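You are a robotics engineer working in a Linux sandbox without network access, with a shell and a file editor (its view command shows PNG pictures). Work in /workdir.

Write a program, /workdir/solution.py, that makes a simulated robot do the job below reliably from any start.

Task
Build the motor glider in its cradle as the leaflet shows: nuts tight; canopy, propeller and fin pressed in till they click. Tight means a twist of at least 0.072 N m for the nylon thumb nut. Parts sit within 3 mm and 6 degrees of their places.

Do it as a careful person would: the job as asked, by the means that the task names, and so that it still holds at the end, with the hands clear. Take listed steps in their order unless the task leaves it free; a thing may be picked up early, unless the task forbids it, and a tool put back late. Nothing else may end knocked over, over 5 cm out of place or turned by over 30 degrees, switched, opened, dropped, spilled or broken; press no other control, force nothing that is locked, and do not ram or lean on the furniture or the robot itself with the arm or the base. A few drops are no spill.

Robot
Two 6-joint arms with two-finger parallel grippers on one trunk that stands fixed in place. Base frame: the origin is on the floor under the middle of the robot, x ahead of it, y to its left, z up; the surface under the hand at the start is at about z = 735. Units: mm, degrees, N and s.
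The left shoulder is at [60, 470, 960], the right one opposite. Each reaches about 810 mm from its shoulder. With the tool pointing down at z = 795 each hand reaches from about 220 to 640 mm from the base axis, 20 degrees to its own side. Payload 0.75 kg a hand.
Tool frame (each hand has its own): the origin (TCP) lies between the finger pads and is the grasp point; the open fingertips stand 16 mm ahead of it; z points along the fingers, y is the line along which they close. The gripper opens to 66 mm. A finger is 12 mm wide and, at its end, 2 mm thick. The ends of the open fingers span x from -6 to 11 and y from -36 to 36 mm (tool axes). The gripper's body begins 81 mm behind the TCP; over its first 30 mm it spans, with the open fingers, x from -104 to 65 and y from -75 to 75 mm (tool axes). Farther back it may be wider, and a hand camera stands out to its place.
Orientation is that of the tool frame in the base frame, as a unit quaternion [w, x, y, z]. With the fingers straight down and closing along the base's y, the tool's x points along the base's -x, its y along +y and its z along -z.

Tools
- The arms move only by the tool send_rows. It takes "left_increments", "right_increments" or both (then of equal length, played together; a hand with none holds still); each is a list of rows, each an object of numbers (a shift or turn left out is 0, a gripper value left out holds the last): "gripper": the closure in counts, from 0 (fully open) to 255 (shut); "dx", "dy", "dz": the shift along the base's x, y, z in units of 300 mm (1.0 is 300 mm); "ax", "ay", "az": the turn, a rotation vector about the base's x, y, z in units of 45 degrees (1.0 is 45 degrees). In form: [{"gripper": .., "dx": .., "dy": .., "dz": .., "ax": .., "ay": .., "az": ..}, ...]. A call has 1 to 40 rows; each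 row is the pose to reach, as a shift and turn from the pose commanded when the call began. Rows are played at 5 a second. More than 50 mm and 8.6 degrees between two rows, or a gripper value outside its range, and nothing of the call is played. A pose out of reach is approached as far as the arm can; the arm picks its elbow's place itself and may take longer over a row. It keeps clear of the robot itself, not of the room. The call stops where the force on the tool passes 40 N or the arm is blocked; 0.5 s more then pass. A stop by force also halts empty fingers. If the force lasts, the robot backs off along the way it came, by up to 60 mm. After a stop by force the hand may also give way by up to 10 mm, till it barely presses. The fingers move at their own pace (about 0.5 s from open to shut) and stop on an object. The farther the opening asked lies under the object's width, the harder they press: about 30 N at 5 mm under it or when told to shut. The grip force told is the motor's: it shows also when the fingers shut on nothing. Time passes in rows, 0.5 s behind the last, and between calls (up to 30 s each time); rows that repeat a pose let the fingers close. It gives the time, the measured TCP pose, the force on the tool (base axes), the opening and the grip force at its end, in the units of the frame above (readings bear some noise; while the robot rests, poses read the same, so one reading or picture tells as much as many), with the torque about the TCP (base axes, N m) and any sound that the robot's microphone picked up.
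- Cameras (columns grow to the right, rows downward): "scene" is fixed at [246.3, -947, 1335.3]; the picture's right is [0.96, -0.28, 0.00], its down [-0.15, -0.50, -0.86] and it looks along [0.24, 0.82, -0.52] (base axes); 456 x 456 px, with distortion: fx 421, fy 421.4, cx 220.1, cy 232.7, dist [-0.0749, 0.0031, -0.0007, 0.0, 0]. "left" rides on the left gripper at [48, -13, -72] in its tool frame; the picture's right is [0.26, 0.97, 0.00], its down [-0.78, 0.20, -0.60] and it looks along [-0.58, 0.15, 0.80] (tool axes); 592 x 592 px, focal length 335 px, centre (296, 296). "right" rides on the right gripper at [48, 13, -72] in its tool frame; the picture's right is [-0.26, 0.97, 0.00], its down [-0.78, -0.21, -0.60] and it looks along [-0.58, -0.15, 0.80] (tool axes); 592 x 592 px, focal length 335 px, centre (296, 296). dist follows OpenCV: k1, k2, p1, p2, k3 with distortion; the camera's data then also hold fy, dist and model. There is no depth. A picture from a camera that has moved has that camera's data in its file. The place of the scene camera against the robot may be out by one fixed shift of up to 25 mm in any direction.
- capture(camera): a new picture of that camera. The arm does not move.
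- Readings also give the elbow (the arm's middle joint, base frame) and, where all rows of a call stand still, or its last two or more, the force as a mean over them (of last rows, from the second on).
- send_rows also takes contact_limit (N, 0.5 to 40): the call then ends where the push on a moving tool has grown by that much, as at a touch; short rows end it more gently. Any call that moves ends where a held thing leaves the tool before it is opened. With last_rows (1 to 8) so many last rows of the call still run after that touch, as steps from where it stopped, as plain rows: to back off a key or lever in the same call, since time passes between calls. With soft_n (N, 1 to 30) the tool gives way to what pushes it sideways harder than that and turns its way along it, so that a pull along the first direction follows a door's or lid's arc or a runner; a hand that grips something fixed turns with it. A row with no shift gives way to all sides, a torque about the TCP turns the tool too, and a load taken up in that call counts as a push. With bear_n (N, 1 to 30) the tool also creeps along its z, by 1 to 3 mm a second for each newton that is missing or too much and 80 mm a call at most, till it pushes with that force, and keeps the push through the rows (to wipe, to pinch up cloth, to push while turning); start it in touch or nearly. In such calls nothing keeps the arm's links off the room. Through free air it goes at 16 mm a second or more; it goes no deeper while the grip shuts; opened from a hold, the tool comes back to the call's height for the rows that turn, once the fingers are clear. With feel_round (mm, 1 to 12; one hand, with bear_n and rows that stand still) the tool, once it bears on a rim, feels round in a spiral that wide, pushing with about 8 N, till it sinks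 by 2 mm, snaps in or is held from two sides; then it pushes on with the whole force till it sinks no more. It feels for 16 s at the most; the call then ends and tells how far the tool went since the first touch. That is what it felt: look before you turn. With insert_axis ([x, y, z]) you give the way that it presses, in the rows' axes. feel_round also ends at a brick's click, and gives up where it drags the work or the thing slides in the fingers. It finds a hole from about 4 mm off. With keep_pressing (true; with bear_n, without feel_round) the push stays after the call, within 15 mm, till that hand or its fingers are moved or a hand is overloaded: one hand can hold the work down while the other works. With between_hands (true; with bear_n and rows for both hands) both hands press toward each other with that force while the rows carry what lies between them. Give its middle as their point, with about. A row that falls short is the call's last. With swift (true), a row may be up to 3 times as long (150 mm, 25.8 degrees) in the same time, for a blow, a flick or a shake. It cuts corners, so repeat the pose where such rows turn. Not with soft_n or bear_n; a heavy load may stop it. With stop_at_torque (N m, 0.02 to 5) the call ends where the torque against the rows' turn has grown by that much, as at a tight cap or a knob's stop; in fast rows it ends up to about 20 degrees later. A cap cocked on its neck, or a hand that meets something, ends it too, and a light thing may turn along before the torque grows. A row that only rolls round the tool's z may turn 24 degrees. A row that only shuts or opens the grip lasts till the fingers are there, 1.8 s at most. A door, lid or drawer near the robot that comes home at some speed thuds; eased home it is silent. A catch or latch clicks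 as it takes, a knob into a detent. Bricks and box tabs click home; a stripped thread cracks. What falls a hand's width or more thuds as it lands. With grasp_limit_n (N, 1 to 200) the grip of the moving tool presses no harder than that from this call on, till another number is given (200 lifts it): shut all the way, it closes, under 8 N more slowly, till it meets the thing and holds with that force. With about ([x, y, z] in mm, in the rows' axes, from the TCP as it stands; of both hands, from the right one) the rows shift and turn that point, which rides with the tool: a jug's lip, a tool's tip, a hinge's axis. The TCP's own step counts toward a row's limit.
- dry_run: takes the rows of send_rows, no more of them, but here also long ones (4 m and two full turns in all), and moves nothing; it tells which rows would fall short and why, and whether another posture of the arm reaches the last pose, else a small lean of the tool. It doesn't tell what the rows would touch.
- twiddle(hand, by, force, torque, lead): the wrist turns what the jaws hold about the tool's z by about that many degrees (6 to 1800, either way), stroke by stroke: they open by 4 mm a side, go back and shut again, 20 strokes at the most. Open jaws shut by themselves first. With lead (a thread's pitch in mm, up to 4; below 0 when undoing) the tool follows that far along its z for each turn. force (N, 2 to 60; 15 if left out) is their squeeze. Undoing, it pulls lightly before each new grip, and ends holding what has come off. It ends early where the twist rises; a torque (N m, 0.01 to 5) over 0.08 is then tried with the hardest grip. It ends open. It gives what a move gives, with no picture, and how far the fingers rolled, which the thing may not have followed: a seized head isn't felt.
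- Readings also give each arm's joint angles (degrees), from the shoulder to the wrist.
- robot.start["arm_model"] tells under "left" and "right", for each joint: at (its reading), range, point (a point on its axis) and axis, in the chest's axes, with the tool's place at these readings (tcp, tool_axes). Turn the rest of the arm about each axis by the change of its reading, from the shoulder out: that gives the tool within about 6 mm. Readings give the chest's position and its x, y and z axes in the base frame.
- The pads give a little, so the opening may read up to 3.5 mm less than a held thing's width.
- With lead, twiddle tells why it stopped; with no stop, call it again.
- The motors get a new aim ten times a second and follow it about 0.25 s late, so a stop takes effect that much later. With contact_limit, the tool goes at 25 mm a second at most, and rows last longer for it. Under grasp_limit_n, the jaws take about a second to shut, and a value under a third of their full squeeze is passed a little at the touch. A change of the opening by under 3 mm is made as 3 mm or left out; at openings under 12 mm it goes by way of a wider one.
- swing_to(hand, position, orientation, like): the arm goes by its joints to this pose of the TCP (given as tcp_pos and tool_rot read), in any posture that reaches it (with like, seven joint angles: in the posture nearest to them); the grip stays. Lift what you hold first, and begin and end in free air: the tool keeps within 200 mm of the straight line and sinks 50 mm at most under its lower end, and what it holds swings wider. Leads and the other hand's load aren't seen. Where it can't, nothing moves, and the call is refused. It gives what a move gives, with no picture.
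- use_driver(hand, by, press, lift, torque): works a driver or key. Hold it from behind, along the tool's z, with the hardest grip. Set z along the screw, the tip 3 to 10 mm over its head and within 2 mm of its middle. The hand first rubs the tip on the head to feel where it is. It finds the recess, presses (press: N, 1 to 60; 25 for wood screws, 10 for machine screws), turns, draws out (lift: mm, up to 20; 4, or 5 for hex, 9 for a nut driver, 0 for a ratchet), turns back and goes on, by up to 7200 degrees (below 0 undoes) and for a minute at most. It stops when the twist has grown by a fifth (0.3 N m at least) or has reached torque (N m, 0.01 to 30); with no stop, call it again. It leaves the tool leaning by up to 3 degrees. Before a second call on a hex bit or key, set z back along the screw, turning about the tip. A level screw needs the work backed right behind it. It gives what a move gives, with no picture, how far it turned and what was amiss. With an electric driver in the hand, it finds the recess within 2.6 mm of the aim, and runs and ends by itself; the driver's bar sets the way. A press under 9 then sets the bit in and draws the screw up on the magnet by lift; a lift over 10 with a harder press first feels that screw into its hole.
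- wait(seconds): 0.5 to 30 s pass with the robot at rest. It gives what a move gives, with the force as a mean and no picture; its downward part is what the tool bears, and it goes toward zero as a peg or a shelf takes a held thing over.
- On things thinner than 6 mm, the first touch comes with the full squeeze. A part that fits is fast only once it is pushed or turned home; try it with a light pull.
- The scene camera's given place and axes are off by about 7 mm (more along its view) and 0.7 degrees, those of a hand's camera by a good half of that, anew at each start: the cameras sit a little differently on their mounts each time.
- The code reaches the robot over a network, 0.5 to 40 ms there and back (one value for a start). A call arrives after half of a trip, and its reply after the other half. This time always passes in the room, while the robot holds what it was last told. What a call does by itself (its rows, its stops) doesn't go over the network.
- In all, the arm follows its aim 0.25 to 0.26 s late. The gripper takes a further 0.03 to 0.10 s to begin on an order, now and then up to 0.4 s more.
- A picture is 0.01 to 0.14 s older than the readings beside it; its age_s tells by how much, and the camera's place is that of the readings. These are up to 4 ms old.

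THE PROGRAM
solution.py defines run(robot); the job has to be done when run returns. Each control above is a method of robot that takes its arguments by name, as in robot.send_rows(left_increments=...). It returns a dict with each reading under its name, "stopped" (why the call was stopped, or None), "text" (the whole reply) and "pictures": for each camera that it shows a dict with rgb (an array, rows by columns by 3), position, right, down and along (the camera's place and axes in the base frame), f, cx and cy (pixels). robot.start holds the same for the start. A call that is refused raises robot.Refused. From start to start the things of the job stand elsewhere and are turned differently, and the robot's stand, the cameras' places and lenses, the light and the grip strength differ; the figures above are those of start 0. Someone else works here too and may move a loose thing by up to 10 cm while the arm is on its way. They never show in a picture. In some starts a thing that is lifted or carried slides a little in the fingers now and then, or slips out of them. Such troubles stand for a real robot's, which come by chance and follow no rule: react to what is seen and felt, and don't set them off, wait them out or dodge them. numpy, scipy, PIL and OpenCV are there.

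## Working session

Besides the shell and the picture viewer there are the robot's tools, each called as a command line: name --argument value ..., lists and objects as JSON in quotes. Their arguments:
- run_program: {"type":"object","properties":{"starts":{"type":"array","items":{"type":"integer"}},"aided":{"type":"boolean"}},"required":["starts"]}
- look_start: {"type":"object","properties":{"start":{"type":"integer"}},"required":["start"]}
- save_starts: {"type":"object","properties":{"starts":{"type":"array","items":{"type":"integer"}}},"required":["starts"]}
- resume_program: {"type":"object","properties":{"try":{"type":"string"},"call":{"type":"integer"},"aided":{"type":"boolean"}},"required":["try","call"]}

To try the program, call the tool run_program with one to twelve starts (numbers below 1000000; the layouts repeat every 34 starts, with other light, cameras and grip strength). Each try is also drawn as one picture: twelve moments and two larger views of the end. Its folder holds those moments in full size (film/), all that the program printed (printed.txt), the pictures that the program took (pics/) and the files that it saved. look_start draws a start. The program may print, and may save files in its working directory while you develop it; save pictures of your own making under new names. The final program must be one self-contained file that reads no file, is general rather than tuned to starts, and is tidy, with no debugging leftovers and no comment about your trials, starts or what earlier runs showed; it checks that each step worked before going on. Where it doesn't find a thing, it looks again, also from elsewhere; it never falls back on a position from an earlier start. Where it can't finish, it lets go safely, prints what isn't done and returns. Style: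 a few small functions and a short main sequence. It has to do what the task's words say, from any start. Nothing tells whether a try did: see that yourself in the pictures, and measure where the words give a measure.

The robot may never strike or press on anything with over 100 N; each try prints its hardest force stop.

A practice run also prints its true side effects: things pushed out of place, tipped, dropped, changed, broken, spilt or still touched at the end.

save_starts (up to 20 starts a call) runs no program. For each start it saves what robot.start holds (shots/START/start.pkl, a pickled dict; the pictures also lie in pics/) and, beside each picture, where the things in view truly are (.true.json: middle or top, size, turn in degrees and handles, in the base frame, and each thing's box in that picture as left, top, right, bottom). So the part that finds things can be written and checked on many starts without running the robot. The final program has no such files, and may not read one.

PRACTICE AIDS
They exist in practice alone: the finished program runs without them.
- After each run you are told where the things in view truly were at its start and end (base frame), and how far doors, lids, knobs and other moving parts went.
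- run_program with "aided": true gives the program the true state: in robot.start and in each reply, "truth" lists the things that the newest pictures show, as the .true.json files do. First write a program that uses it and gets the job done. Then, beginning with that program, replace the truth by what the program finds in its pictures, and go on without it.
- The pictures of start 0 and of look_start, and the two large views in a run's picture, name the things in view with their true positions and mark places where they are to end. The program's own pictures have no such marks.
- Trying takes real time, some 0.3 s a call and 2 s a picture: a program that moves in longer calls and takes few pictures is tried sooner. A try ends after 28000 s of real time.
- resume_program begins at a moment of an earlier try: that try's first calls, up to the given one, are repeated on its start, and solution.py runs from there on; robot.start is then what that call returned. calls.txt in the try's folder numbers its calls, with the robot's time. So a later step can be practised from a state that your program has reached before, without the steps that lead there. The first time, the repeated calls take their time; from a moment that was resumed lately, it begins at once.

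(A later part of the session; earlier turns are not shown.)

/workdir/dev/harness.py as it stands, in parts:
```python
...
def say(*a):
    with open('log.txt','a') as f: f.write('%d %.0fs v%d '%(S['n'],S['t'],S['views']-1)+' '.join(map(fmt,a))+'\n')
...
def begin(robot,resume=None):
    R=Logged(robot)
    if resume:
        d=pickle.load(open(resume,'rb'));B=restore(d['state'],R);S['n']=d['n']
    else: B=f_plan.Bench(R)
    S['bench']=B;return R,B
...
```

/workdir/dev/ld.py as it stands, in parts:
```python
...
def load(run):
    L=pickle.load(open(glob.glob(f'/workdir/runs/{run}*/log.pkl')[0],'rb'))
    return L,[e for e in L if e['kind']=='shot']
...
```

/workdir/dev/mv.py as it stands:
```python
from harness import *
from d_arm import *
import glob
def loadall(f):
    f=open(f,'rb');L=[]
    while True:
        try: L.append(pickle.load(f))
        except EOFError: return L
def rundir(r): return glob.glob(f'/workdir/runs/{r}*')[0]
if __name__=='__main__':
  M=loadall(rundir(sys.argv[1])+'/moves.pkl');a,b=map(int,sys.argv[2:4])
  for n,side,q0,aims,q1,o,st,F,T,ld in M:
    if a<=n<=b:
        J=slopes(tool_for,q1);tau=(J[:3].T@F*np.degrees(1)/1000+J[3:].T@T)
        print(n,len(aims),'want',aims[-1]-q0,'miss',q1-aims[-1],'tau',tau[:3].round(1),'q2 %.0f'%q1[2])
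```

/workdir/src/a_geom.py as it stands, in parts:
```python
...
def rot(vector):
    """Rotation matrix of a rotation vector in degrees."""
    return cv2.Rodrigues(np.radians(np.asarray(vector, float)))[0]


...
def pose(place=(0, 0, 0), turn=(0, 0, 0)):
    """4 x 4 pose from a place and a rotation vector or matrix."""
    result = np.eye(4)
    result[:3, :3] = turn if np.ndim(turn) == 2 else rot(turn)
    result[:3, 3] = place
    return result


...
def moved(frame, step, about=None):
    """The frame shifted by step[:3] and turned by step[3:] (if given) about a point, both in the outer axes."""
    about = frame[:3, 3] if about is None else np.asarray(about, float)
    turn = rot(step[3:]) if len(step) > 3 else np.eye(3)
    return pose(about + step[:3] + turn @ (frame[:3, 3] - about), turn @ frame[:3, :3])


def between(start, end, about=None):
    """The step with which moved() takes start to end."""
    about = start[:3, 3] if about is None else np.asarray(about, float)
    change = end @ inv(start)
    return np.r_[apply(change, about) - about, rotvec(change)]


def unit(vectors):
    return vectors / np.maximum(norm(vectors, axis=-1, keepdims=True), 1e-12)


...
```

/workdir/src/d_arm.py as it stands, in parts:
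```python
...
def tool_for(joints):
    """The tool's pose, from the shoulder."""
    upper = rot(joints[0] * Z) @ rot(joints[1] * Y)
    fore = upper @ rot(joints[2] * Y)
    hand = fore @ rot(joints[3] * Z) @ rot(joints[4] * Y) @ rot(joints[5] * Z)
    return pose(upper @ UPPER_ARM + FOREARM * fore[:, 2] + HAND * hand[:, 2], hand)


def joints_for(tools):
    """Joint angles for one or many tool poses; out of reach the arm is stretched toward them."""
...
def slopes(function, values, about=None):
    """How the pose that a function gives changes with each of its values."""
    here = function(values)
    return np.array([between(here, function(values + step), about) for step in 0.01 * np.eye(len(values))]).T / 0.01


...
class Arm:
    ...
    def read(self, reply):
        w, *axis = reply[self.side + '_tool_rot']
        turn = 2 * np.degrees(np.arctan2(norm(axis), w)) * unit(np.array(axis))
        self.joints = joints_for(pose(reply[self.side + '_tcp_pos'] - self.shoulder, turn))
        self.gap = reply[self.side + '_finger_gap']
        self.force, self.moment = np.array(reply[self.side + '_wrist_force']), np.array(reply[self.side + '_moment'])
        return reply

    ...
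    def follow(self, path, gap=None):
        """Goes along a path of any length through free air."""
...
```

```bash
cd /workdir; cat > dev/c1.py <<'E'
from mv import *
import json
C=loadall(rundir(sys.argv[1])+'/calls.pkl');a,b=map(int,sys.argv[2:4])
st=pickle.load(open('/workdir/shots/%s/start.pkl'%rundir(sys.argv[1]).split('start')[1],'rb'));sh=np.add(st['chest position'],st['arm_model']['left']['point'][1])
def T(r):
    w,*ax=r['left_tool_rot'];return pose(r['left_tcp_pos']-sh,2*np.degrees(np.arctan2(norm(ax),w))*unit(np.array(ax)))
cmd=T(st)
for n,name,k,r in C:
    row=k['left_increments'][-1];s=np.array([row[x] for x in('dx','dy','dz','ax','ay','az')])*(300,300,300,45,45,45);cmd=moved(cmd,s)
    q=joints_for(T(r));qc=joints_for(cmd);J=slopes(tool_for,q);tau=(J[:3].T@np.array(r['left_wrist_force'])*np.degrees(1)/1000+J[3:].T@np.array(r['left_moment']))
    if a<=n<=b: print(n,'q',q[:3],'q-qc',q-qc,'tau',tau.round(1),'err',between(cmd,T(r)).round(1),r['time'])
E
python3 dev/c1.py 012_start0 1 32
```

```text
1 q [-34.58  50.56  31.72] q-qc [ 0.42  0.56 -0.28 -0.49  0.28  0.06] tau [ 0.2 -0.3  0.1  0.   0.3 -0. ] err [ 1.7  2.8 -5.2 -0.1  0.7  0.3] 3.0
2 q [-35.07  50.41  33.78] q-qc [ 0.39  1.54  0.02 -0.46 -0.23  0.52] tau [-0.4 -0.4 -1.  -0.1 -1.  -0. ] err [  2.3   2.  -17.6   0.6   1.2  -0.1] 4.7
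3 q [-35.02  49.03  34.35] q-qc [ 0.42  1.    1.17 -0.67 -0.85  0.64] tau [-0.6  0.2 -0.9 -0.2 -1.2 -0. ] err [  1.6   2.  -18.2   0.5   1.3  -0.3] 6.2
4 q [-35.05  49.05  32.97] q-qc [ 0.41  0.61  0.66 -0.82 -0.65  0.7 ] tau [-0.1 -0.4 -0.7 -0.  -0.7  0. ] err [  1.7   1.2 -10.8   0.    0.8  -0.4] 7.7
5 q [-35.    49.4   34.15] q-qc [ 0.46  0.68  1.14 -0.68 -0.84  0.69] tau [-0.2 -0.5 -1.  -0.  -0.9  0. ] err [  1.6   2.4 -14.5   0.3   1.1  -0.3] 9.2
6 q [-35.01  49.29  35.1 ] q-qc [ 0.44  0.84  0.82 -0.81 -0.74  0.84] tau [-0.   0.1 -0.7  0.  -0.9  0. ] err [  1.6   1.7 -14.3   0.3   1.   -0.5] 10.2
7 q [-34.69  50.98  30.73] q-qc [ 0.37  0.7   1.75 -0.69 -1.13  0.43] tau [ 0.2 -0.9 -1.4  0.1 -1.2  0.1] err [  0.9   1.7 -18.3   0.4   1.4  -0.2] 11.8
8 q [-34.57  51.76  28.44] q-qc [ 0.41  1.5   0.1  -0.82 -0.21  0.71] tau [ 0.2 -0.1 -0.8  0.1 -1.   0. ] err [  2.    1.1 -17.8   0.4   1.4  -0.4] 13.3
9 q [-34.7   51.37  29.47] q-qc [ 0.33  1.98 -0.68 -0.56  0.17  0.56] tau [-0.1 -0.3 -1.1 -0.  -1.2  0. ] err [  2.5   0.7 -18.7   0.6   1.4  -0.2] 14.8
10 q [-34.55  50.01  31.92] q-qc [ 0.4   1.09  1.05 -0.53 -0.7   0.5 ] tau [-0.  -0.3 -0.9  0.  -0.9  0. ] err [  1.7   2.2 -18.6   0.6   1.4  -0.2] 16.3
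11 q [-34.58  50.41  31.18] q-qc [ 0.36  1.85 -1.15 -0.49  0.63  0.57] tau [-0.1  0.  -0.5 -0.  -0.6  0. ] err [  2.5   1.5 -14.6   0.6   1.3  -0.2] 17.2
12 q [-35.03  47.68  37.67] q-qc [ 0.32  1.43  0.52 -0.73 -0.64  0.73] tau [ 0.6  0.  -0.8  0.2 -0.9  0. ] err [  1.5   0.4 -19.    0.5   1.3  -0.4] 18.8
13 q [-34.99  47.69  36.32] q-qc [ 0.32  1.03  0.76 -0.6  -0.85  0.73] tau [ 0.6 -0.9 -1.3  0.2 -1.1  0.1] err [  1.9   0.7 -15.8   0.4   1.   -0.5] 20.4
14 q [-34.97  47.62  36.01] q-qc [ 0.35  0.68  0.48 -0.81 -0.53  0.75] tau [ 0.1 -0.6 -0.9  0.1 -0.8  0. ] err [  1.3   0.7 -10.5   0.1   0.8  -0.5] 21.9
15 q [-35.02  47.93  35.39] q-qc [ 0.32  0.64 -0.43 -0.56  0.14  0.69] tau [ 0.  -0.  -0.6  0.  -0.6  0. ] err [ 1.7  1.1 -4.8  0.   0.5 -0.3] 23.4
16 q [-35.04  48.01  36.26] q-qc [ 0.29  0.93 -0.69 -0.43  0.36  0.66] tau [ 0.5 -0.7 -0.9  0.2 -0.6  0. ] err [ 1.8  1.2 -6.6  0.3  0.6 -0.3] 24.3
17 q [-35.23  49.86  33.17] q-qc [ 0.34  1.35 -0.37 -0.55  0.12  0.71] tau [-0.4 -0.5 -1.1 -0.1 -1.1  0.1] err [  1.9   1.3 -13.3   0.5   1.1  -0.3] 25.9
18 q [-35.37  50.52  30.68] q-qc [ 0.22  1.45 -0.52 -0.48  0.17  0.57] tau [ 0.  -0.7 -1.2  0.  -1.  -0. ] err [  1.5   0.1 -13.6   0.5   1.1  -0.3] 27.4
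19 q [-35.2   50.26  31.94] q-qc [ 0.27  1.35  0.51 -0.57 -0.23  0.57] tau [ 0.4 -0.6 -1.3  0.1 -1.3  0. ] err [  0.6   1.  -18.8   0.7   1.5  -0.3] 28.9
20 q [-35.1   52.2   27.38] q-qc [ 0.39  2.06 -0.7  -0.63  0.26  0.71] tau [ 0.1 -0.4 -0.9  0.  -1.   0. ] err [  2.5   1.1 -19.5   0.7   1.5  -0.3] 30.4
21 q [-35.14  51.6   29.2 ] q-qc [ 0.34  1.93 -0.57 -0.55  0.17  0.67] tau [-0.2 -0.3 -1.  -0.  -1.1  0. ] err [  2.3   1.  -18.7   0.7   1.4  -0.3] 31.3
22 q [-35.    49.1   33.91] q-qc [ 0.23  1.38  0.44 -0.68 -0.49  0.74] tau [-0.1 -0.9 -1.4 -0.  -1.2  0. ] err [  1.   -0.2 -18.3   0.6   1.3  -0.5] 32.9
23 q [-34.83  48.92  33.75] q-qc [ 0.22  1.08  0.45 -0.63 -0.61  0.61] tau [ 0.2 -0.5 -1.   0.1 -0.9 -0. ] err [  1.3  -0.4 -14.7   0.3   1.   -0.5] 34.4
24 q [-34.67  49.    34.59] q-qc [ 0.38  1.55 -0.14 -0.77 -0.23  0.83] tau [-0.4 -0.7 -1.2 -0.  -1.   0. ] err [  2.3   0.7 -16.7   0.4   1.2  -0.5] 35.9
25 q [-34.91  49.16  33.66] q-qc [ 0.29  1.68 -0.64 -0.68  0.2   0.88] tau [-0.2 -0.6 -1.2 -0.  -1.1  0. ] err [  1.9   0.2 -15.5   0.6   1.2  -0.5] 37.4
26 q [-34.9   48.71  35.67] q-qc [ 0.3   1.48  0.13 -0.7  -0.28  0.73] tau [-0.3 -1.1 -1.5 -0.1 -1.2 -0. ] err [  1.4   0.5 -17.7   0.5   1.3  -0.4] 38.3
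27 q [-35.45  52.57  26.75] q-qc [ 0.27  1.93 -0.77 -0.57  0.2   0.61] tau [-0.9 -0.6 -1.  -0.2 -1.   0. ] err [  2.1   0.1 -17.5   0.6   1.3  -0.4] 39.9
28 q [-35.42  51.88  28.21] q-qc [ 0.31  1.76 -0.36 -0.58 -0.05  0.63] tau [-0.2 -0.5 -1.1 -0.  -1.1  0. ] err [  2.2   0.5 -17.9   0.6   1.3  -0.4] 41.4
29 q [-35.54  51.97  28.17] q-qc [ 0.23  1.7  -0.04 -0.57 -0.21  0.41] tau [ 0.3 -0.4 -1.   0.1 -1.1  0. ] err [  1.5  -0.2 -19.2   0.6   1.4  -0.3] 42.9
30 q [-35.38  51.69  28.5 ] q-qc [ 0.29  1.14  1.09 -0.54 -0.87  0.51] tau [ 0.1 -0.4 -0.9  0.1 -1.   0. ] err [  1.5   0.7 -19.2   0.6   1.3  -0.4] 44.4
31 q [-35.38  51.41  29.7 ] q-qc [ 0.3   1.37  0.55 -0.59 -0.57  0.69] tau [-0.  -1.  -1.5  0.1 -1.3  0. ] err [  1.6   0.6 -18.7   0.6   1.3  -0.5] 45.3
32 q [-29.81  39.68  54.58] q-qc [ 0.3   1.52 -0.55 -1.22  0.36  0.9 ] tau [-0.4 -0.6 -1.3  0.  -0.9  0. ] err [  0.3  -0.4 -14.2   0.    1.7  -0.3] 47.1
```

```bash
cd /workdir; cat > dev/x3.py <<'E'
from harness import *
from h_job import *
def run(robot):
    R,B=begin(robot);a=B.arms[0];rng=np.random.default_rng(1)
    K=('dx','dy','dz','ax','ay','az')
    def rows(ds,**o): return a.read(R.send_rows(left_increments=[dict(zip(K,(np.r_[d,0,0,0][:6]/(300,300,300,45,45,45)).tolist())) for d in ds],**o))
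    q=np.array([-30,40,55,15,60,-20.]);a.follow([q]);tan=rot(q[0]*Z)@Y;rad=rot(q[0]*Z)@X
    def at(): return rot(-q[0]*Z)@tool_for(a.joints)[:3,3]
    O=np.zeros(3)
    for tag,d in (('z',Z),('tan',tan),('rad',rad)):
        for amp in (30,-30,-10,30):
            p=at();rows([amp*d]);out=[at()-p]
            for t in (.5,2): a.read(R.wait(seconds=t));out.append(at()-p)
            say(tag,amp,*[o.round(1) for o in out],rot(-q[0]*Z)@a.force)
        for hold in (1,2,4,8):
            rows([20*d]*3);p=at();rows([25*d]*hold+[O]);say(tag,'bump',hold,(at()-p).round(1),rot(-q[0]*Z)@a.force);rows([-40*d]);rows([20*d])
E

```

```text
(no output)
```

run_program --starts '[0]'

```text
start 0: the program ran to its end; ended at 101 s after 85 calls; force stops 0; side effects: none; picture: runs/013_start0/film.png
truly, at the start (base frame, mm): slim battery middle [461.0, 189.0, 757.0], turned 68.0 degrees; glider receiver middle [589.0, 348.0, 757.0], turned 80.0 degrees; tail servo middle [394.0, -507.0, 760.0], turned 123.0 degrees; tail servo middle [346.0, -396.0, 760.0], turned 98.0 degrees; glider wing middle [340.0, -70.0, 769.0], turned 0.0 degrees; glider tailplane middle [475.0, -354.0, 759.0], turned -90.0 degrees; glider canopy middle [532.0, -7.0, 759.0], turned -123.0 degrees; nylon thumb nut middle [519.0, -125.0, 753.0], turned 34.0 degrees; nylon thumb nut middle [557.0, -115.0, 753.0], turned -164.0 degrees; glider fin middle [555.0, -458.0, 789.0], turned -90.0 degrees; glider propeller middle [457.0, 311.0, 768.0], turned -180.0 degrees; glider fuselage middle [470.0, -74.0, 815.0], turned -90.0 degrees; blue project board middle [455.0, -70.0, 771.0], turned -90.0 degrees
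truly, at the end (base frame, mm): slim battery middle [461.0, 189.0, 757.0], turned 68.0 degrees; glider receiver middle [589.0, 348.0, 757.0], turned 80.0 degrees; tail servo middle [394.0, -507.0, 760.0], turned 123.0 degrees; tail servo middle [346.0, -396.0, 760.0], turned 98.0 degrees; glider wing middle [340.0, -70.0, 769.0], turned 0.0 degrees; glider tailplane middle [475.0, -354.0, 759.0], turned -90.0 degrees; glider canopy middle [532.0, -7.0, 759.0], turned -123.0 degrees; nylon thumb nut middle [519.0, -125.0, 753.0], turned 34.0 degrees; nylon thumb nut middle [557.0, -115.0, 753.0], turned -164.0 degrees; glider fin middle [555.0, -458.0, 789.0], turned -90.0 degrees; glider propeller middle [457.0, 311.0, 768.0], turned -180.0 degrees; glider fuselage middle [470.0, -74.0, 815.0], turned -90.0 degrees; blue project board middle [455.0, -70.0, 771.0], turned -90.0 degrees
```

```bash
cd /workdir; for d in $(ls -d runs/* | tail -1); do echo $d; cut -d' ' -f2,4- $d/log.txt; done
```

```text
runs/013_start0
7s z 30 [-0.1 -0.4 21.9] [ 0.1 -0.3 23.3] [ 0.2 -0.3 24. ] [-1.84 -0.02 -1.1 ]
12s z -30 [ 0.6 -0.8 -23. ] [ 0.7 -0.6 -23.9] [ 0.5 -0.6 -24.3] [ 1.76 -0.25 2. ]
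16s z -10 [ 0.1 -0. -6.5] [ 0. -0.1 -7. ] [-0.5 -0.2 -7.2] [2.03 1.29 0.5 ]
20s z 30 [-1.5 0.5 19.1] [-0.9 0.8 22.1] [-0.6 0.6 23. ] [-1.92 -0.07 -0.2 ]
22s z bump 1 [ 1.9 -0.6 6.9] [3.84 0.14 0.8 ]
26s z bump 2 [ 3.1 -0.5 6.2] [3.35 0.2 0.4 ]
30s z bump 4 [ 2.3 -0.4 6.1] [ 3.31 0.87 -0.1 ]
35s z bump 8 [ 1.7 -0.6 6. ] [3.85 0.72 0.2 ]
40s tan 30 [-1.9 28.6 2. ] [-1.7 28.9 2.3] [-1.2 29.2 3. ] [-1.66 0.08 -0.8 ]
45s tan -30 [ 3.1 -33.4 0.2] [ 3. -33.5 0.2] [ 2.9 -33.3 0.2] [1.86 0.38 0.9 ]
49s tan -10 [-0.7 -5.6 0.1] [-0.8 -6.1 0.1] [-0.8 -6.2 0.4] [ 0.63 -0.1 0.2 ]
53s tan 30 [-1.4 29.9 -0.4] [-1. 30. -0.2] [-1.1 29.9 0. ] [0.64 0.49 0.3 ]
55s tan bump 1 [2. 1.9 4.2] [-1.24 -1.06 0.2 ]
59s tan bump 2 [ 3.6 -0.4 4.6] [1.04 0.6 0.1 ]
63s tan bump 4 [1.8 0.7 2.6] [ 1.74 -0.61 1.4 ]
68s tan bump 8 [1.4 0.1 0.2] [ 2.61 -0.11 0.6 ]
74s rad 30 [28.1 1.4 8.2] [29. 1.3 8.9] [29.2 1.2 9. ] [-4.02 0.57 -1.2 ]
78s rad -30 [-26.3 -2. -10.7] [-27.4 -2.2 -12.8] [-27.6 -2.2 -12.4] [4.81 0.47 0.4 ]
82s rad -10 [-9.8 -0.5 1.8] [-10.1 -0.4 1.7] [-10.3 -0.4 2. ] [ 3.58 -0.01 0.4 ]
86s rad 30 [27. 2. 10.9] [27.9 1.8 11.9] [28.1 1.7 12.1] [-4.31 -0.53 0. ]
88s rad bump 1 [ 0.1 -0.1 -0. ] [-4.16 -0.79 -1.2 ]
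92s rad bump 2 [ 1.9 0.2 -0.4] [-3.09 -0.05 0.2 ]
95s rad bump 4 [ 0.1 -0.1 -0. ] [-1.73 0.39 0.6 ]
99s rad bump 8 [0. 0. 0.] [-2.02 0.1 -0.1 ]
```

```bash
cd /workdir; cat > dev/x3.py <<'E'
from harness import *
from h_job import *
def run(robot):
    R,B=begin(robot);a=B.arms[0];rng=np.random.default_rng(1)
    K=('dx','dy','dz','ax','ay','az')
    def rows(ds,**o): return a.read(R.send_rows(left_increments=[dict(zip(K,(np.r_[d,0,0,0][:6]/(300,300,300,45,45,45)).tolist())) for d in ds],**o))
    for q in ([-35,50,32,5,70,-35.],[-30,40,55,15,60,-20.],[-20,25,85,0,65,-20.]):
        q=np.array(q);a.follow([q]);tan=rot(q[0]*Z)@Y;rad=rot(q[0]*Z)@X;T0=tool_for(q)
        for mode in ('A','B'):
          for trial in range(4):
            goal=moved(T0,np.r_[rng.uniform(-3,3,3),rng.uniform(-1,1,3)]);out=[];back=Z+.35*(tan-rad) if mode=='A' else Z+.5*tan-.2*rad
            at=lambda h:pose(back*h)@goal
            s=between(tool_for(a.joints),at(40));rows([s*.5,s])
            for h,n in ((18,4),(11,3),(6,3),(3,3),(0,3)):
                s=between(tool_for(a.joints),at(h))
                if h<11: s[3:]=0
                s[2]=min(s[2],-1.5)
                rows([s*(i+1)/n for i in range(n)])
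                e=between(at(h),tool_for(a.joints));e[:3]=rot(-q[0]*Z)@e[:3];out.append('%.1f %.1f %.1f'%(*e[:3],))
            h=tool_for(a.joints);rows([-1.5*Z,-3*Z,-4.5*Z]);d=between(h,tool_for(a.joints));d[:3]=rot(-q[0]*Z)@d[:3]
            say(q[2],mode,' ; '.join(out),'|%.1f'%norm(e[3:]),' down',d[:3].round(1))
E

```

```text
(no output)
```

run_program --starts '[3]'

```text
start 3: the program ran to its end; ended at 196 s after 171 calls; force stops 0; side effects: none; picture: runs/014_start3/film.png
truly, at the start (base frame, mm): slim battery middle [534.0, 296.0, 757.0], turned -26.0 degrees; glider receiver middle [701.0, 365.0, 757.0], turned 109.0 degrees; tail servo middle [535.0, -372.0, 760.0], turned -40.0 degrees; tail servo middle [522.0, -201.0, 760.0], turned 33.0 degrees; glider wing middle [440.0, -20.0, 769.0], turned 0.0 degrees; glider tailplane middle [575.0, -304.0, 759.0], turned -90.0 degrees; glider canopy middle [594.0, 207.0, 759.0], turned -170.0 degrees; nylon thumb nut middle [636.0, 384.0, 753.0], turned 153.0 degrees; nylon thumb nut middle [639.0, -74.0, 753.0], turned -139.0 degrees; glider fin middle [655.0, -408.0, 789.0], turned -90.0 degrees; glider propeller middle [557.0, 361.0, 768.0], turned -180.0 degrees; glider fuselage middle [570.0, -24.0, 815.0], turned -90.0 degrees; blue project board middle [555.0, -20.0, 771.0], turned -90.0 degrees
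truly, at the end (base frame, mm): slim battery middle [534.0, 296.0, 757.0], turned -26.0 degrees; glider receiver middle [701.0, 365.0, 757.0], turned 109.0 degrees; tail servo middle [535.0, -372.0, 760.0], turned -40.0 degrees; tail servo middle [522.0, -201.0, 760.0], turned 33.0 degrees; glider wing middle [440.0, -20.0, 769.0], turned 0.0 degrees; glider tailplane middle [575.0, -304.0, 759.0], turned -90.0 degrees; glider canopy middle [594.0, 207.0, 759.0], turned -170.0 degrees; nylon thumb nut middle [636.0, 384.0, 753.0], turned 153.0 degrees; nylon thumb nut middle [639.0, -74.0, 753.0], turned -139.0 degrees; glider fin middle [655.0, -408.0, 789.0], turned -90.0 degrees; glider propeller middle [557.0, 361.0, 768.0], turned -180.0 degrees; glider fuselage middle [570.0, -24.0, 815.0], turned -90.0 degrees; blue project board middle [555.0, -20.0, 771.0], turned -90.0 degrees; carbon arm middle [299.0, 684.0, 952.0], turned 3.0 degrees; drone prop middle [696.0, 709.0, 953.0], turned -7.0 degrees
```

```bash
cd /workdir; for d in $(ls -d runs/* | tail -1); do echo $d; cut -d' ' -f4- $d/log.txt; done
```

```text
runs/014_start3
32.00 A 0.1 4.6 11.7 ; -2.1 0.8 5.6 ; -0.6 1.3 3.9 ; 0.8 0.2 0.8 ; -0.3 -0.3 -4.0 |0.8  down [ 0.3 -0.1 -5.2]
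32.00 A -0.9 2.8 10.9 ; 1.7 0.9 4.3 ; -0.2 1.5 -9.2 ; -0.9 -1.1 -7.1 ; -0.4 -0.6 -1.3 |0.8  down [ 1.8 0. -3.2]
32.00 A -2.4 4.6 1.6 ; -2.3 -0.8 8.4 ; 0.3 0.7 8.9 ; 1.0 0.6 -0.5 ; -1.1 -1.0 -6.2 |0.9  down [-0.1 -0.4 -6.8]
32.00 A 0.4 3.4 11.9 ; 0.3 -0.3 3.0 ; -0.4 0.6 -2.6 ; -1.3 -0.3 -3.4 ; -1.1 0.7 -4.6 |0.4  down [ 1.8 -0.5 -4.9]
32.00 B 0.6 3.1 -12.2 ; -0.2 -0.9 -6.5 ; -2.4 0.2 -1.4 ; -0.6 0.2 10.9 ; 0.6 0.7 -0.4 |1.2  down [ 0.7 -0.7 -2.6]
32.00 B 1.3 4.6 -8.7 ; 0.5 -0.6 -6.5 ; -0.6 0.1 -2.5 ; -0.4 -0.4 -1.3 ; -1.4 0.8 1.9 |0.6  down [ 1.7 -0.7 -4.3]
32.00 B -0.4 4.0 4.0 ; -1.7 -1.4 8.4 ; 0.7 1.0 6.0 ; -1.2 -0.7 -11.3 ; -1.7 0.7 -6.7 |0.5  down [ 1.2 -0.4 -2.2]
32.00 B 1.8 4.9 1.4 ; 1.5 -1.2 -14.0 ; -1.3 1.2 -9.8 ; -1.8 -0.4 -0.0 ; 0.3 -0.5 6.3 |0.4  down [ 2. -0.2 -7.8]
55.00 A -0.1 5.5 19.7 ; 1.1 0.0 0.8 ; -1.0 -0.9 -0.2 ; -2.2 0.2 -5.1 ; -1.1 0.4 -5.1 |0.8  down [ 1. -0.1 -2.7]
55.00 A 2.2 1.7 17.5 ; 0.0 0.3 6.3 ; 1.1 0.8 -0.1 ; -0.8 0.0 -2.9 ; -1.8 -0.8 -4.4 |0.5  down [ 0.7 -0.4 -2.1]
55.00 A 0.1 3.8 8.5 ; 0.8 0.8 10.9 ; -1.1 -0.5 1.9 ; -0.8 -0.6 -1.3 ; -1.4 0.1 -3.8 |1.0  down [ 1.5 -0.3 -1.6]
55.00 A -1.6 5.1 11.8 ; 2.6 -0.3 10.4 ; -0.9 -0.3 -2.5 ; -2.2 0.1 -6.7 ; -0.2 0.9 -4.7 |0.8  down [ 1.2 -0.3 -1.9]
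55.00 B 1.7 2.0 10.0 ; 0.2 1.2 5.0 ; -1.0 -0.9 1.0 ; -1.0 0.9 -0.8 ; -1.1 -0.0 -3.4 |0.4  down [ 1.6 -0.5 -0.6]
55.00 B 2.0 5.0 4.8 ; 0.4 -0.3 4.4 ; -0.5 0.4 2.8 ; -0.2 -0.2 4.3 ; -1.0 1.2 1.6 |1.2  down [ 0.9 -1.3 -2.1]
55.00 B 0.8 2.7 3.3 ; 0.1 0.4 4.0 ; -0.3 -0.6 3.8 ; -0.2 -0.0 -1.5 ; -0.8 -0.4 0.3 |0.7  down [-0.3 -0.1 -4.2]
55.00 B 2.0 3.9 2.1 ; -1.0 -1.2 5.2 ; 1.1 0.5 11.2 ; 0.3 0.5 3.1 ; -0.2 -0.6 -0.4 |1.6  down [-0.9 -0.3 -6. ]
85.00 A 2.1 4.0 15.8 ; 0.8 0.2 0.5 ; -0.3 0.4 0.7 ; -0.3 0.2 -0.2 ; -1.5 -0.9 -1.7 |0.4  down [ 1.1 -0.2 -2.7]
85.00 A 0.8 4.3 12.7 ; 3.9 0.1 4.4 ; 1.2 0.1 0.5 ; -0.4 -0.2 0.1 ; -1.5 -0.4 -0.6 |0.9  down [ 0.8 -0.5 -3.8]
85.00 A 0.2 2.8 11.6 ; 1.8 1.0 2.0 ; 3.9 0.2 4.6 ; -1.0 0.5 -1.6 ; -2.3 0.8 -0.9 |0.8  down [ 0.6 -0.6 -2.9]
85.00 A -0.4 3.5 8.7 ; 2.0 -1.0 8.1 ; 1.6 0.4 1.0 ; -0.9 0.1 -1.3 ; -2.6 -0.2 -3.4 |0.9  down [ 2.3 -1. -2.4]
85.00 B 2.9 5.3 9.9 ; 3.6 -1.3 6.6 ; 0.5 0.1 0.4 ; 0.4 1.0 -0.7 ; -1.7 -0.8 0.7 |0.8  down [ 0.7 -0.7 -3.7]
85.00 B -0.0 2.4 7.7 ; 4.3 1.1 8.6 ; 1.5 -1.8 0.0 ; 0.4 -0.0 -1.0 ; -0.8 0.8 -0.6 |1.4  down [ 0.1 -0.2 -4. ]
85.00 B 1.0 4.7 9.7 ; 4.6 0.7 7.3 ; 0.1 -1.0 -0.3 ; -0.7 0.4 0.5 ; -0.2 -0.4 0.2 |1.3  down [-0.4 0.1 -4.8]
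85.00 B 3.9 3.8 9.0 ; 1.3 -0.1 4.6 ; -0.2 -0.1 1.8 ; -0.5 0.3 -0.9 ; -0.6 -0.8 -2.7 |0.3  down [ 1.8 0. -1.9]
```

```bash
cd /workdir; cat > dev/x3.py <<'E'
from harness import *
from h_job import *
def run(robot):
    R,B=begin(robot);a=B.arms[0];rng=np.random.default_rng(1)
    K=('dx','dy','dz','ax','ay','az')
    def rows(ds,**o): return a.read(R.send_rows(left_increments=[dict(zip(K,(np.r_[d,0,0,0][:6]/(300,300,300,45,45,45)).tolist())) for d in ds],**o))
    q=np.array([-35,50,38,5,70,-35.]);a.follow([q]);tan=rot(q[0]*Z)@Y;rad=rot(q[0]*Z)@X;T0=tool_for(q);O=np.zeros(6)
    roll=np.r_[0,0,0,1.5*T0[:3,2]]
    def show(tag): say(tag,a.joints,rot(-q[0]*Z)@(tool_for(a.joints)-T0)[:3,3])
    show('start')
    for i in range(5): rows([roll,O,roll,O]);show('dither')
    rows([-2*rad]);show('rad-2')
    for i in range(6): rows([roll,O]);show('dither')
    rows([roll,O]*6);show('dither12')
    J=slopes(tool_for,a.joints)
    for j,d in ((4,.1),(4,-.2),(3,.1),(3,-.2)):
        for i in range(5): s=J[:,j]*d;rows([s+roll,s]);show('wrist%d %.1f'%(j,d))
    for i in range(12): s=J[:,1]*.2;rows([s+roll,s]);show('shoulder .2')
    for i in range(10): s=J[:,1]*-.2;rows([s+roll,s]);show('shoulder -.2')
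    for i in range(6): s=J[:,0]*.15;rows([s+roll,s]);show('waist .15')
    for i in range(6): s=J[:,0]*-.15;rows([s+roll,s]);show('waist -.15')
E

```

```text
(no output)
```

run_program --starts '[3]'

```text
start 3: the program ran to its end; ended at 70 s after 68 calls; force stops 0; side effects: none; picture: runs/015_start3/film.png
truly, at the start (base frame, mm): slim battery middle [534.0, 296.0, 757.0], turned -26.0 degrees; glider receiver middle [701.0, 365.0, 757.0], turned 109.0 degrees; tail servo middle [535.0, -372.0, 760.0], turned -40.0 degrees; tail servo middle [522.0, -201.0, 760.0], turned 33.0 degrees; glider wing middle [440.0, -20.0, 769.0], turned 0.0 degrees; glider tailplane middle [575.0, -304.0, 759.0], turned -90.0 degrees; glider canopy middle [594.0, 207.0, 759.0], turned -170.0 degrees; nylon thumb nut middle [636.0, 384.0, 753.0], turned 153.0 degrees; nylon thumb nut middle [639.0, -74.0, 753.0], turned -139.0 degrees; glider fin middle [655.0, -408.0, 789.0], turned -90.0 degrees; glider propeller middle [557.0, 361.0, 768.0], turned -180.0 degrees; glider fuselage middle [570.0, -24.0, 815.0], turned -90.0 degrees; blue project board middle [555.0, -20.0, 771.0], turned -90.0 degrees
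truly, at the end (base frame, mm): slim battery middle [534.0, 296.0, 757.0], turned -26.0 degrees; glider receiver middle [701.0, 365.0, 757.0], turned 109.0 degrees; tail servo middle [535.0, -372.0, 760.0], turned -40.0 degrees; tail servo middle [522.0, -201.0, 760.0], turned 33.0 degrees; glider wing middle [440.0, -20.0, 769.0], turned 0.0 degrees; glider tailplane middle [575.0, -304.0, 759.0], turned -90.0 degrees; glider canopy middle [594.0, 207.0, 759.0], turned -170.0 degrees; nylon thumb nut middle [636.0, 384.0, 753.0], turned 153.0 degrees; nylon thumb nut middle [639.0, -74.0, 753.0], turned -139.0 degrees; glider fin middle [655.0, -408.0, 789.0], turned -90.0 degrees; glider propeller middle [557.0, 361.0, 768.0], turned -180.0 degrees; glider fuselage middle [570.0, -24.0, 815.0], turned -90.0 degrees; blue project board middle [555.0, -20.0, 771.0], turned -90.0 degrees
```

```bash
cd /workdir; for d in $(ls -d runs/* | tail -1); do echo $d; cut -d' ' -f4- $d/log.txt; done
```

```text
runs/015_start3
start [-34.76 49.64 39.84 4.64 69.24 -35.13] [-3.15 1.4 -7.15]
dither [-34.76 49.74 40.1 4.63 68.92 -34.57] [-3.01 1.37 -9.55]
dither [-34.74 49.64 41.04 4.51 68.17 -34.24] [ -3.56 1.11 -13.55]
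dither [-34.79 49.61 41.05 4.73 68.59 -34.54] [ -4.95 1.36 -13.85]
dither [-34.76 49.69 40.84 4.46 68.85 -34.33] [ -5.13 0.74 -13.65]
dither [-34.77 49.64 40.88 4.35 68.35 -34.22] [ -3.62 0.33 -12.85]
rad-2 [-34.77 49.61 41.95 4.37 67.75 -34.28] [ -5.21 0.32 -18.65]
dither [-34.76 49.52 42.3 4.62 67.62 -34.58] [ -5.92 1.17 -19.75]
dither [-34.78 49.51 42.3 4.62 67.63 -34.59] [ -5.94 1.03 -19.65]
dither [-34.77 49.55 42.19 4.53 67.79 -34.44] [ -6.13 0.77 -19.55]
dither [-34.82 49.5 42.2 4.61 67.75 -34.51] [ -5.96 0.53 -18.95]
dither [-34.79 49.42 42.33 4.51 67.79 -34.34] [ -6.46 0.54 -18.95]
dither [-34.81 49.49 42.1 4.55 67.79 -34.72] [ -5.76 0.42 -18.35]
dither12 [-34.77 49.27 42.04 4.39 68.15 -34.27] [ -6.57 0.35 -15.95]
wrist4 0.1 [-34.78 49.31 41.56 4.66 68.33 -34.65] [ -5.56 1.17 -13.45]
wrist4 0.1 [-34.81 49.32 41.53 4.67 68.25 -34.35] [ -5.19 0.82 -13.25]
wrist4 0.1 [-34.84 49.32 41.7 4.81 68.15 -34.52] [ -5.44 1.01 -14.15]
wrist4 0.1 [-34.79 49.2 42.21 4.63 67.78 -34.47] [ -5.89 0.95 -15.75]
wrist4 0.1 [-34.79 49.4 41.89 4.69 68.64 -34.56] [ -7.78 1.21 -16.95]
wrist4 -0.2 [-34.82 49.29 41.37 4.7 68.85 -34.56] [ -6.61 0.93 -12.65]
wrist4 -0.2 [-34.78 49.28 41.8 4.47 67.86 -34.3 ] [ -4.82 0.47 -14.15]
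wrist4 -0.2 [-34.81 49.23 42.48 4.39 67.6 -34.35] [ -6.22 -0.14 -17.65]
wrist4 -0.2 [-34.84 49.25 42.34 4.66 67.61 -34.54] [ -5.76 0.42 -16.95]
wrist4 -0.2 [-34.8 49.19 42.43 4.53 66.92 -34.5 ] [ -3.82 0.44 -16.05]
wrist3 0.1 [-34.82 49.25 42.53 4.75 67.33 -34.67] [ -5.53 0.95 -17.75]
wrist3 0.1 [-34.8 49.17 42.65 4.77 67.17 -34.43] [ -5.34 1.21 -17.45]
wrist3 0.1 [-34.83 49.38 42.17 4.73 67.71 -34.43] [ -5.63 0.76 -17.35]
wrist3 0.1 [-34.8 49.12 42.81 4.87 66.71 -34.37] [ -4.37 1.4 -17.35]
wrist3 0.1 [-34.81 49.15 42.74 5.19 66.95 -34.55] [ -4.92 2.35 -17.45]
wrist3 -0.2 [-34.86 49.09 42.85 5.02 66.93 -34.44] [ -5.17 1.32 -17.45]
wrist3 -0.2 [-34.86 49.12 42.74 4.89 67.32 -34.87] [ -6.11 0.91 -17.65]
wrist3 -0.2 [-34.83 49.17 42.76 4.59 66.93 -34.44] [ -4.93 0.27 -17.95]
wrist3 -0.2 [-34.87 49.06 42.95 4.43 66.73 -34.58] [ -4.82 -0.75 -17.75]
wrist3 -0.2 [-34.86 49.14 42.74 4.25 66.88 -34.51] [ -4.67 -1.14 -17.55]
shoulder .2 [-34.8 49.1 42.82 3.98 67.38 -34.38] [ -6.58 -1.37 -18.25]
shoulder .2 [-34.83 49.02 42.94 4.12 67.01 -34.57] [ -5.7 -1.24 -17.65]
shoulder .2 [-34.83 49.03 42.52 4.14 67.57 -34.54] [ -6.12 -1.17 -15.75]
shoulder .2 [-34.85 48.98 42.7 4.23 66.94 -34.6 ] [ -4.59 -1.08 -15.45]
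shoulder .2 [-34.83 49.01 42.65 4.16 66.94 -34.21] [ -4.45 -1.1 -15.55]
shoulder .2 [-34.85 49.04 42.61 3.92 67.07 -34.18] [ -4.76 -2.05 -15.85]
shoulder .2 [-34.84 48.98 43.58 3.97 66.16 -34.36] [ -5.1 -1.92 -20.35]
shoulder .2 [-34.85 49.24 43.41 4.05 66.99 -34.37] [ -7.43 -1.73 -23.15]
shoulder .2 [-34.85 49.59 43.1 4.1 67.11 -34.5 ] [ -7.05 -1.58 -25.15]
shoulder .2 [-34.85 50.02 42.74 4.1 67.34 -34.14] [ -6.97 -1.52 -27.85]
shoulder .2 [-34.83 50.27 42.69 4.14 66.85 -34.73] [ -5.39 -1.15 -29.75]
shoulder .2 [-34.81 50.64 42.43 4. 67.4 -34.2 ] [ -6.66 -1.43 -32.85]
shoulder -.2 [-34.83 50.54 42.66 4.19 66.93 -34.64] [ -5.81 -1.08 -32.55]
shoulder -.2 [-34.84 50.67 43.33 4.14 66.79 -34.55] [ -7.94 -1.35 -38.25]
shoulder -.2 [-34.8 50.6 43.32 4.1 66.87 -34.37] [ -8.09 -0.96 -37.45]
shoulder -.2 [-34.84 50.57 43.24 4.08 66.82 -34.41] [ -7.61 -1.48 -36.55]
shoulder -.2 [-34.83 50.61 43.1 4.06 66.62 -34.64] [ -6.47 -1.54 -35.85]
shoulder -.2 [-34.84 50.27 43.41 4.01 66.46 -34.51] [ -6.71 -1.71 -33.95]
shoulder -.2 [-34.85 50.37 42.84 4.02 67.26 -34.26] [ -7.38 -1.81 -32.35]
shoulder -.2 [-34.82 49.79 43.22 4.05 66.46 -34.49] [ -5.53 -1.49 -27.35]
shoulder -.2 [-34.84 49.76 43.22 4.21 66.88 -34.52] [ -6.89 -1.1 -27.55]
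shoulder -.2 [-34.89 49.72 42.69 4.25 67.47 -34.77] [ -6.89 -1.46 -24.35]
waist .15 [-34.87 49.66 42.75 4.19 67.31 -34.63] [ -6.52 -1.46 -23.85]
waist .15 [-34.85 49.63 42.73 4.21 67.08 -34.51] [ -5.7 -1.24 -23.15]
waist .15 [-34.77 49.57 42.98 4.17 66.58 -34.67] [ -4.91 -0.45 -23.45]
waist .15 [-34.63 49.47 43.21 4.09 66.44 -34.41] [ -5.19 0.82 -23.65]
waist .15 [-34.27 49.39 43.3 4.08 66.57 -34.51] [ -6. 4.77 -23.55]
waist .15 [-34.2 49.36 43.3 4. 66.7 -34.53] [ -6.4 5.34 -23.35]
waist -.15 [-34.17 49.33 43.35 4.1 66.32 -34.54] [ -5.36 5.95 -22.95]
waist -.15 [-34.19 49.31 43.52 4.28 66.15 -34.61] [ -5.37 6.31 -23.55]
waist -.15 [-34.19 49.28 43.56 4.17 66.23 -34.35] [ -5.72 5.94 -23.55]
waist -.15 [-34.2 49.35 43.33 4.14 66.49 -34.57] [ -5.83 5.75 -23.15]
waist -.15 [-34.43 49.29 43.35 4.04 66.46 -34.31] [ -5.68 2.92 -22.65]
waist -.15 [-34.64 49.25 43.44 4.19 66.9 -34.42] [ -7.3 1.05 -23.25]
```

```bash
cd /workdir; cut -d' ' -f2,4- runs/011_start0/log.txt
```

```text
4s roll [34.5 49.7 46.3 -4.3 69.4 34.7] [575.3, 132.3, 884.6] [0.7, -0.4, 0.4]
5s roll [34.5 49.7 46.3 -4.3 69.4 34.7] [575.6, 132.3, 884.4] [0.6, -0.3, 0.9]
6s roll [34.5 49.7 46.3 -4.1 69.4 34.2] [575.3, 131.9, 884.4] [-0.1, 0.4, -0.1]
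7s roll [34.5 49.7 46.3 -4.1 69.5 34.1] [575.1, 131.9, 884.3] [-0.5, 0.0, 0.1]
8s roll [34.5 49.7 46.3 -4.1 69.3 34.1] [575.3, 131.5, 884.5] [1.6, -2.2, 0.4]
9s roll [34.6 49.7 46.3 -4.1 69.2 34.1] [575.4, 131.4, 884.5] [1.6, -0.6, 0.4]
10s roll [34.6 49.7 46.3 -4.1 69.2 34.1] [575.3, 131.4, 884.4] [1.5, -0.8, 0.5]
10s roll [34.6 49.7 46.3 -4.1 69.2 34.1] [575.2, 131.4, 884.3] [0.5, -1.4, 0.4]
11s roll [34.6 49.7 46.4 -4.1 69.2 34.1] [575.1, 131.3, 884.2] [1.5, 0.3, 0.6]
12s roll [34.6 49.7 46.4 -4.3 69.3 33.6] [575.0, 131.8, 884.1] [1.9, 0.0, 0.5]
13s roll [34.6 49.7 46.4 -4.3 69.3 33.6] [575.0, 131.7, 884.1] [1.6, -0.8, 0.4]
14s roll [34.6 49.7 46.4 -4.3 69.3 33.6] [575.0, 131.7, 884.0] [0.7, -0.4, 0.2]
15s rad [34.6 49.7 46.4 -4.3 69.3 33.6] [574.9, 131.6, 884.0] [1.4, -0.5, 0.2]
16s rad [34.6 49.7 46.4 -4.3 69.3 33.6] [575.0, 131.6, 884.1] [1.1, -1.2, 0.5]
17s rad [34.6 49.7 46.4 -4.3 69.3 33.6] [575.0, 131.5, 884.1] [-0.9, -0.1, 0.4]
18s rad [34.6 49.7 46.8 -4.3 69. 33.6] [574.5, 131.8, 882.0] [2.7, -2.2, -0.4]
19s rad [34.6 49.7 46.8 -4.3 69. 33.6] [574.4, 131.8, 881.9] [2.9, -2.4, -0.1]
20s rad [34.6 49.7 47.4 -4.3 68.7 33.6] [573.3, 132.3, 878.8] [3.9, -2.2, 0.2]
21s rad [34.6 49.7 47.4 -4.3 68.7 33.6] [573.2, 132.3, 878.8] [3.8, -2.0, 0.6]
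22s rad [34.7 49.6 47.4 -4.3 68.7 33.6] [573.2, 132.2, 878.8] [3.4, -2.4, 0.0]
22s rad [34.7 49.6 47.4 -4.3 68.7 33.6] [573.1, 132.2, 878.8] [3.6, -1.5, 0.3]
23s rad [34.7 49.6 47.5 -4.3 68.7 33.6] [573.0, 132.2, 878.8] [3.1, -1.3, 0.4]
24s rad [34.7 49.6 47.5 -4.3 68.7 33.6] [572.9, 132.2, 878.9] [1.8, -2.0, -0.1]
25s rad [34.7 49.6 47.8 -4.3 68.4 33.6] [572.8, 132.4, 877.4] [3.8, -2.3, -0.8]
26s rad [34.7 49.6 47.8 -4.3 68.4 33.6] [572.7, 132.4, 877.4] [4.8, -1.6, 0.2]
27s rad [34.7 49.6 47.9 -4.3 68.4 33.6] [572.6, 132.4, 877.4] [3.1, -2.5, 0.1]
28s pitch [34.7 49.5 47.9 -4.3 68.4 33.6] [572.5, 132.4, 877.5] [3.6, -2.2, 0.1]
29s pitch [34.7 49.5 47.9 -4.3 68.4 33.6] [572.5, 132.3, 877.5] [3.4, -2.1, -0.2]
30s pitch [34.7 49.5 47.9 -4.3 68.4 33.6] [572.4, 132.3, 877.5] [2.5, -2.2, -0.6]
31s pitch [34.7 49.5 48. -4.3 68.4 33.6] [572.0, 132.2, 877.4] [2.0, -1.7, -0.8]
32s pitch [34.7 49.5 48. -4.3 68.4 33.6] [571.9, 132.1, 877.5] [3.2, -1.8, -0.3]
32s pitch [34.7 49.5 47.1 -4.2 69.7 33.3] [570.9, 132.7, 881.9] [-2.0, 1.4, -1.1]
33s pitch [34.7 49.5 47. -4.2 69.7 33.3] [571.0, 132.6, 882.1] [-2.5, 1.4, -1.4]
34s pitch [34.7 49.5 47. -4.2 69.6 33.3] [571.3, 132.3, 882.3] [0.8, -0.7, -0.8]
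35s pitch [34.7 49.5 47. -4.2 69.6 33.3] [571.3, 132.2, 882.3] [0.2, -0.2, -0.5]
36s pitch [34.7 49.5 46.7 -4.2 70.3 33.3] [570.9, 132.7, 883.7] [-3.1, 1.2, -1.2]
37s pitch [34.7 49.5 46.6 -4.2 70.3 33.3] [571.0, 132.6, 883.9] [-3.5, 2.5, -0.3]
38s pitch [34.7 49.5 46.6 -4.2 70.3 33.3] [571.1, 132.5, 884.0] [-2.9, 2.4, -0.5]
39s bumpz [34.8 49.5 46.6 -4.2 70.2 33.3] [571.3, 132.3, 884.0] [-2.4, 3.1, -0.3]
40s bumpz [34.8 49.5 46.6 -4.2 70.1 33.3] [571.4, 132.1, 884.0] [-1.5, 0.4, 0.0]
41s bumpz [34.8 49.5 46.6 -4.2 70.1 33.3] [571.4, 132.0, 884.0] [-1.0, 1.1, 0.4]
42s bumpz [34.8 49.5 46.6 -4.2 70.2 33.3] [571.2, 132.2, 883.9] [-2.4, 1.4, -1.0]
43s bumpz [34.8 49.5 46.6 -4.2 70. 33.3] [571.6, 131.8, 884.0] [-0.7, -0.4, 0.1]
44s bumpz [34.8 49.5 46.5 -4.2 70.3 33.3] [571.0, 132.2, 883.8] [-1.9, 0.6, -0.3]
44s bumptiny [34.8 49.5 46.5 -4.2 70.3 33.3] [571.0, 132.2, 883.9] [-2.5, 1.7, -0.3]
45s bumptiny [34.8 49.5 46.5 -4.2 70.2 33.3] [571.2, 132.1, 884.0] [0.1, 0.6, 0.0]
46s bumptiny [34.8 49.5 46.5 -4.2 70.2 33.3] [571.2, 132.0, 884.0] [-0.8, -0.2, 0.6]
47s bumptiny [34.8 49.6 46.4 -4.2 70.5 33.3] [571.0, 132.1, 884.5] [-3.8, 3.5, -0.8]
48s bumptiny [34.8 49.6 46.3 -4.2 70.2 33.3] [571.8, 131.7, 885.0] [1.0, -0.4, 0.4]
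49s bumptiny [34.8 49.6 46.3 -4.2 70.3 33.3] [571.5, 131.8, 884.9] [-2.8, 1.2, -0.3]
50s bumppitch [34.8 50.1 45. -4.3 71.6 33.3] [571.9, 132.0, 886.3] [-1.5, 0.7, 0.6]
51s bumppitch [34.8 50.1 45. -4.3 71.5 33.2] [571.9, 132.0, 886.2] [-0.3, 0.7, 1.0]
52s bumppitch [34.8 50.1 45. -4.3 71.5 33.2] [571.9, 131.9, 886.2] [-1.2, 1.0, 0.0]
53s bumppitch [34.8 50.1 45. -4.3 71.5 33.2] [571.8, 131.9, 886.1] [-1.0, 0.6, 0.5]
54s bumppitch [34.8 50.1 45. -4.3 71.5 33.2] [571.8, 131.8, 886.0] [-1.8, 1.7, 0.6]
55s bumppitch [34.8 50.1 45. -4.3 71.4 33.2] [572.3, 131.3, 886.3] [0.5, -1.2, 1.2]
56s down [34.8 50.1 45.1 -4.3 71.1 33.2] [573.0, 130.9, 886.3] [0.0, -0.8, 1.0]
56s down [34.8 50.1 45.8 -4.3 70.3 33.2] [572.6, 130.9, 882.2] [2.0, -1.4, 0.4]
57s down [34.8 50.1 45.9 -4.3 70. 33.2] [573.1, 130.9, 881.8] [1.4, -0.4, 1.7]
58s down [34.8 50.1 46.4 -4.3 69.6 33.2] [572.4, 130.9, 879.1] [-0.6, 0.5, 0.8]
59s down [34.8 50.1 46.4 -4.3 69.4 33.2] [573.1, 130.5, 879.3] [1.4, -1.1, 0.2]
60s down [34.8 50.1 46.8 -4.3 69.1 33.2] [572.5, 130.8, 877.1] [1.5, -0.7, 0.4]
61s down [34.8 50.1 47.3 -4.3 68.6 33.2] [572.1, 131.0, 874.6] [0.9, -1.3, 0.5]
62s down [34.8 50.1 47.8 -4.3 68.2 33.3] [571.7, 131.4, 871.7] [2.2, -1.8, 0.3]
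```

```bash
cd /workdir; cat > dev/x3.py <<'E'
from harness import *
from h_job import *
def run(robot):
    R,B=begin(robot);a=B.arms[0];rng=np.random.default_rng(1)
    K=('dx','dy','dz','ax','ay','az')
    def rows(ds,**o): return a.read(R.send_rows(left_increments=[dict(zip(K,(np.r_[d,0,0,0][:6]/(300,300,300,45,45,45)).tolist())) for d in ds],**o))
    for q in ([0,25,90,0,65,0.],[0,50,38,0,70,0.]):
        q=np.array(q);a.follow([q]);T0=tool_for(q);O=np.zeros(6);J=slopes(tool_for,q)
        def test(tag,ds,n=6):
            L=[]
            for i in range(n): rows(ds);L.append(a.joints-q)
            L=np.array(L);say(q[2],tag,'q2',L[:,2],'q3',L[:,3],'q4',L[:,4],'q5',L[:,5])
        roll=J[:,5]
        test('roll1.5',[1.5*roll,O]);test('roll8',[8*roll,O]);test('roll8slow',[8*roll,4*roll,2*roll,roll,O,O])
        test('y3',[3*Y,O]);test('z3',[3*Z,O]);test('x3',[3*X,O]);test('w4',[2*J[:,4],O]);test('none',[O,O],3)
E

```

```text
(no output)
```

run_program --starts '[3]'

```text
start 3: the program ran to its end; ended at 100 s after 92 calls; force stops 0; side effects: none; picture: runs/016_start3/film.png
truly, at the start (base frame, mm): slim battery middle [534.0, 296.0, 757.0], turned -26.0 degrees; glider receiver middle [701.0, 365.0, 757.0], turned 109.0 degrees; tail servo middle [535.0, -372.0, 760.0], turned -40.0 degrees; tail servo middle [522.0, -201.0, 760.0], turned 33.0 degrees; glider wing middle [440.0, -20.0, 769.0], turned 0.0 degrees; glider tailplane middle [575.0, -304.0, 759.0], turned -90.0 degrees; glider canopy middle [594.0, 207.0, 759.0], turned -170.0 degrees; nylon thumb nut middle [636.0, 384.0, 753.0], turned 153.0 degrees; nylon thumb nut middle [639.0, -74.0, 753.0], turned -139.0 degrees; glider fin middle [655.0, -408.0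, 789.0], turned -90.0 degrees; glider propeller middle [557.0, 361.0, 768.0], turned -180.0 degrees; glider fuselage middle [570.0, -24.0, 815.0], turned -90.0 degrees; blue project board middle [555.0, -20.0, 771.0], turned -90.0 degrees
truly, at the end (base frame, mm): slim battery middle [534.0, 296.0, 757.0], turned -26.0 degrees; glider receiver middle [701.0, 365.0, 757.0], turned 109.0 degrees; tail servo middle [535.0, -372.0, 760.0], turned -40.0 degrees; tail servo middle [522.0, -201.0, 760.0], turned 33.0 degrees; glider wing middle [440.0, -20.0, 769.0], turned 0.0 degrees; glider tailplane middle [575.0, -304.0, 759.0], turned -90.0 degrees; glider canopy middle [594.0, 207.0, 759.0], turned -170.0 degrees; nylon thumb nut middle [636.0, 384.0, 753.0], turned 153.0 degrees; nylon thumb nut middle [639.0, -74.0, 753.0], turned -139.0 degrees; glider fin middle [655.0, -408.0, 789.0], turned -90.0 degrees; glider propeller middle [557.0, 361.0, 768.0], turned -180.0 degrees; drone prop middle [810.0, 714.0, 953.0], turned 1.0 degrees; carbon arm middle [941.0, 685.0, 952.0], turned 4.0 degrees; glider fuselage middle [570.0, -24.0, 815.0], turned -90.0 degrees; racing drone middle [508.0, 781.0, 963.0], turned -2.0 degrees; blue project board middle [555.0, -20.0, 771.0], turned -90.0 degrees
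```

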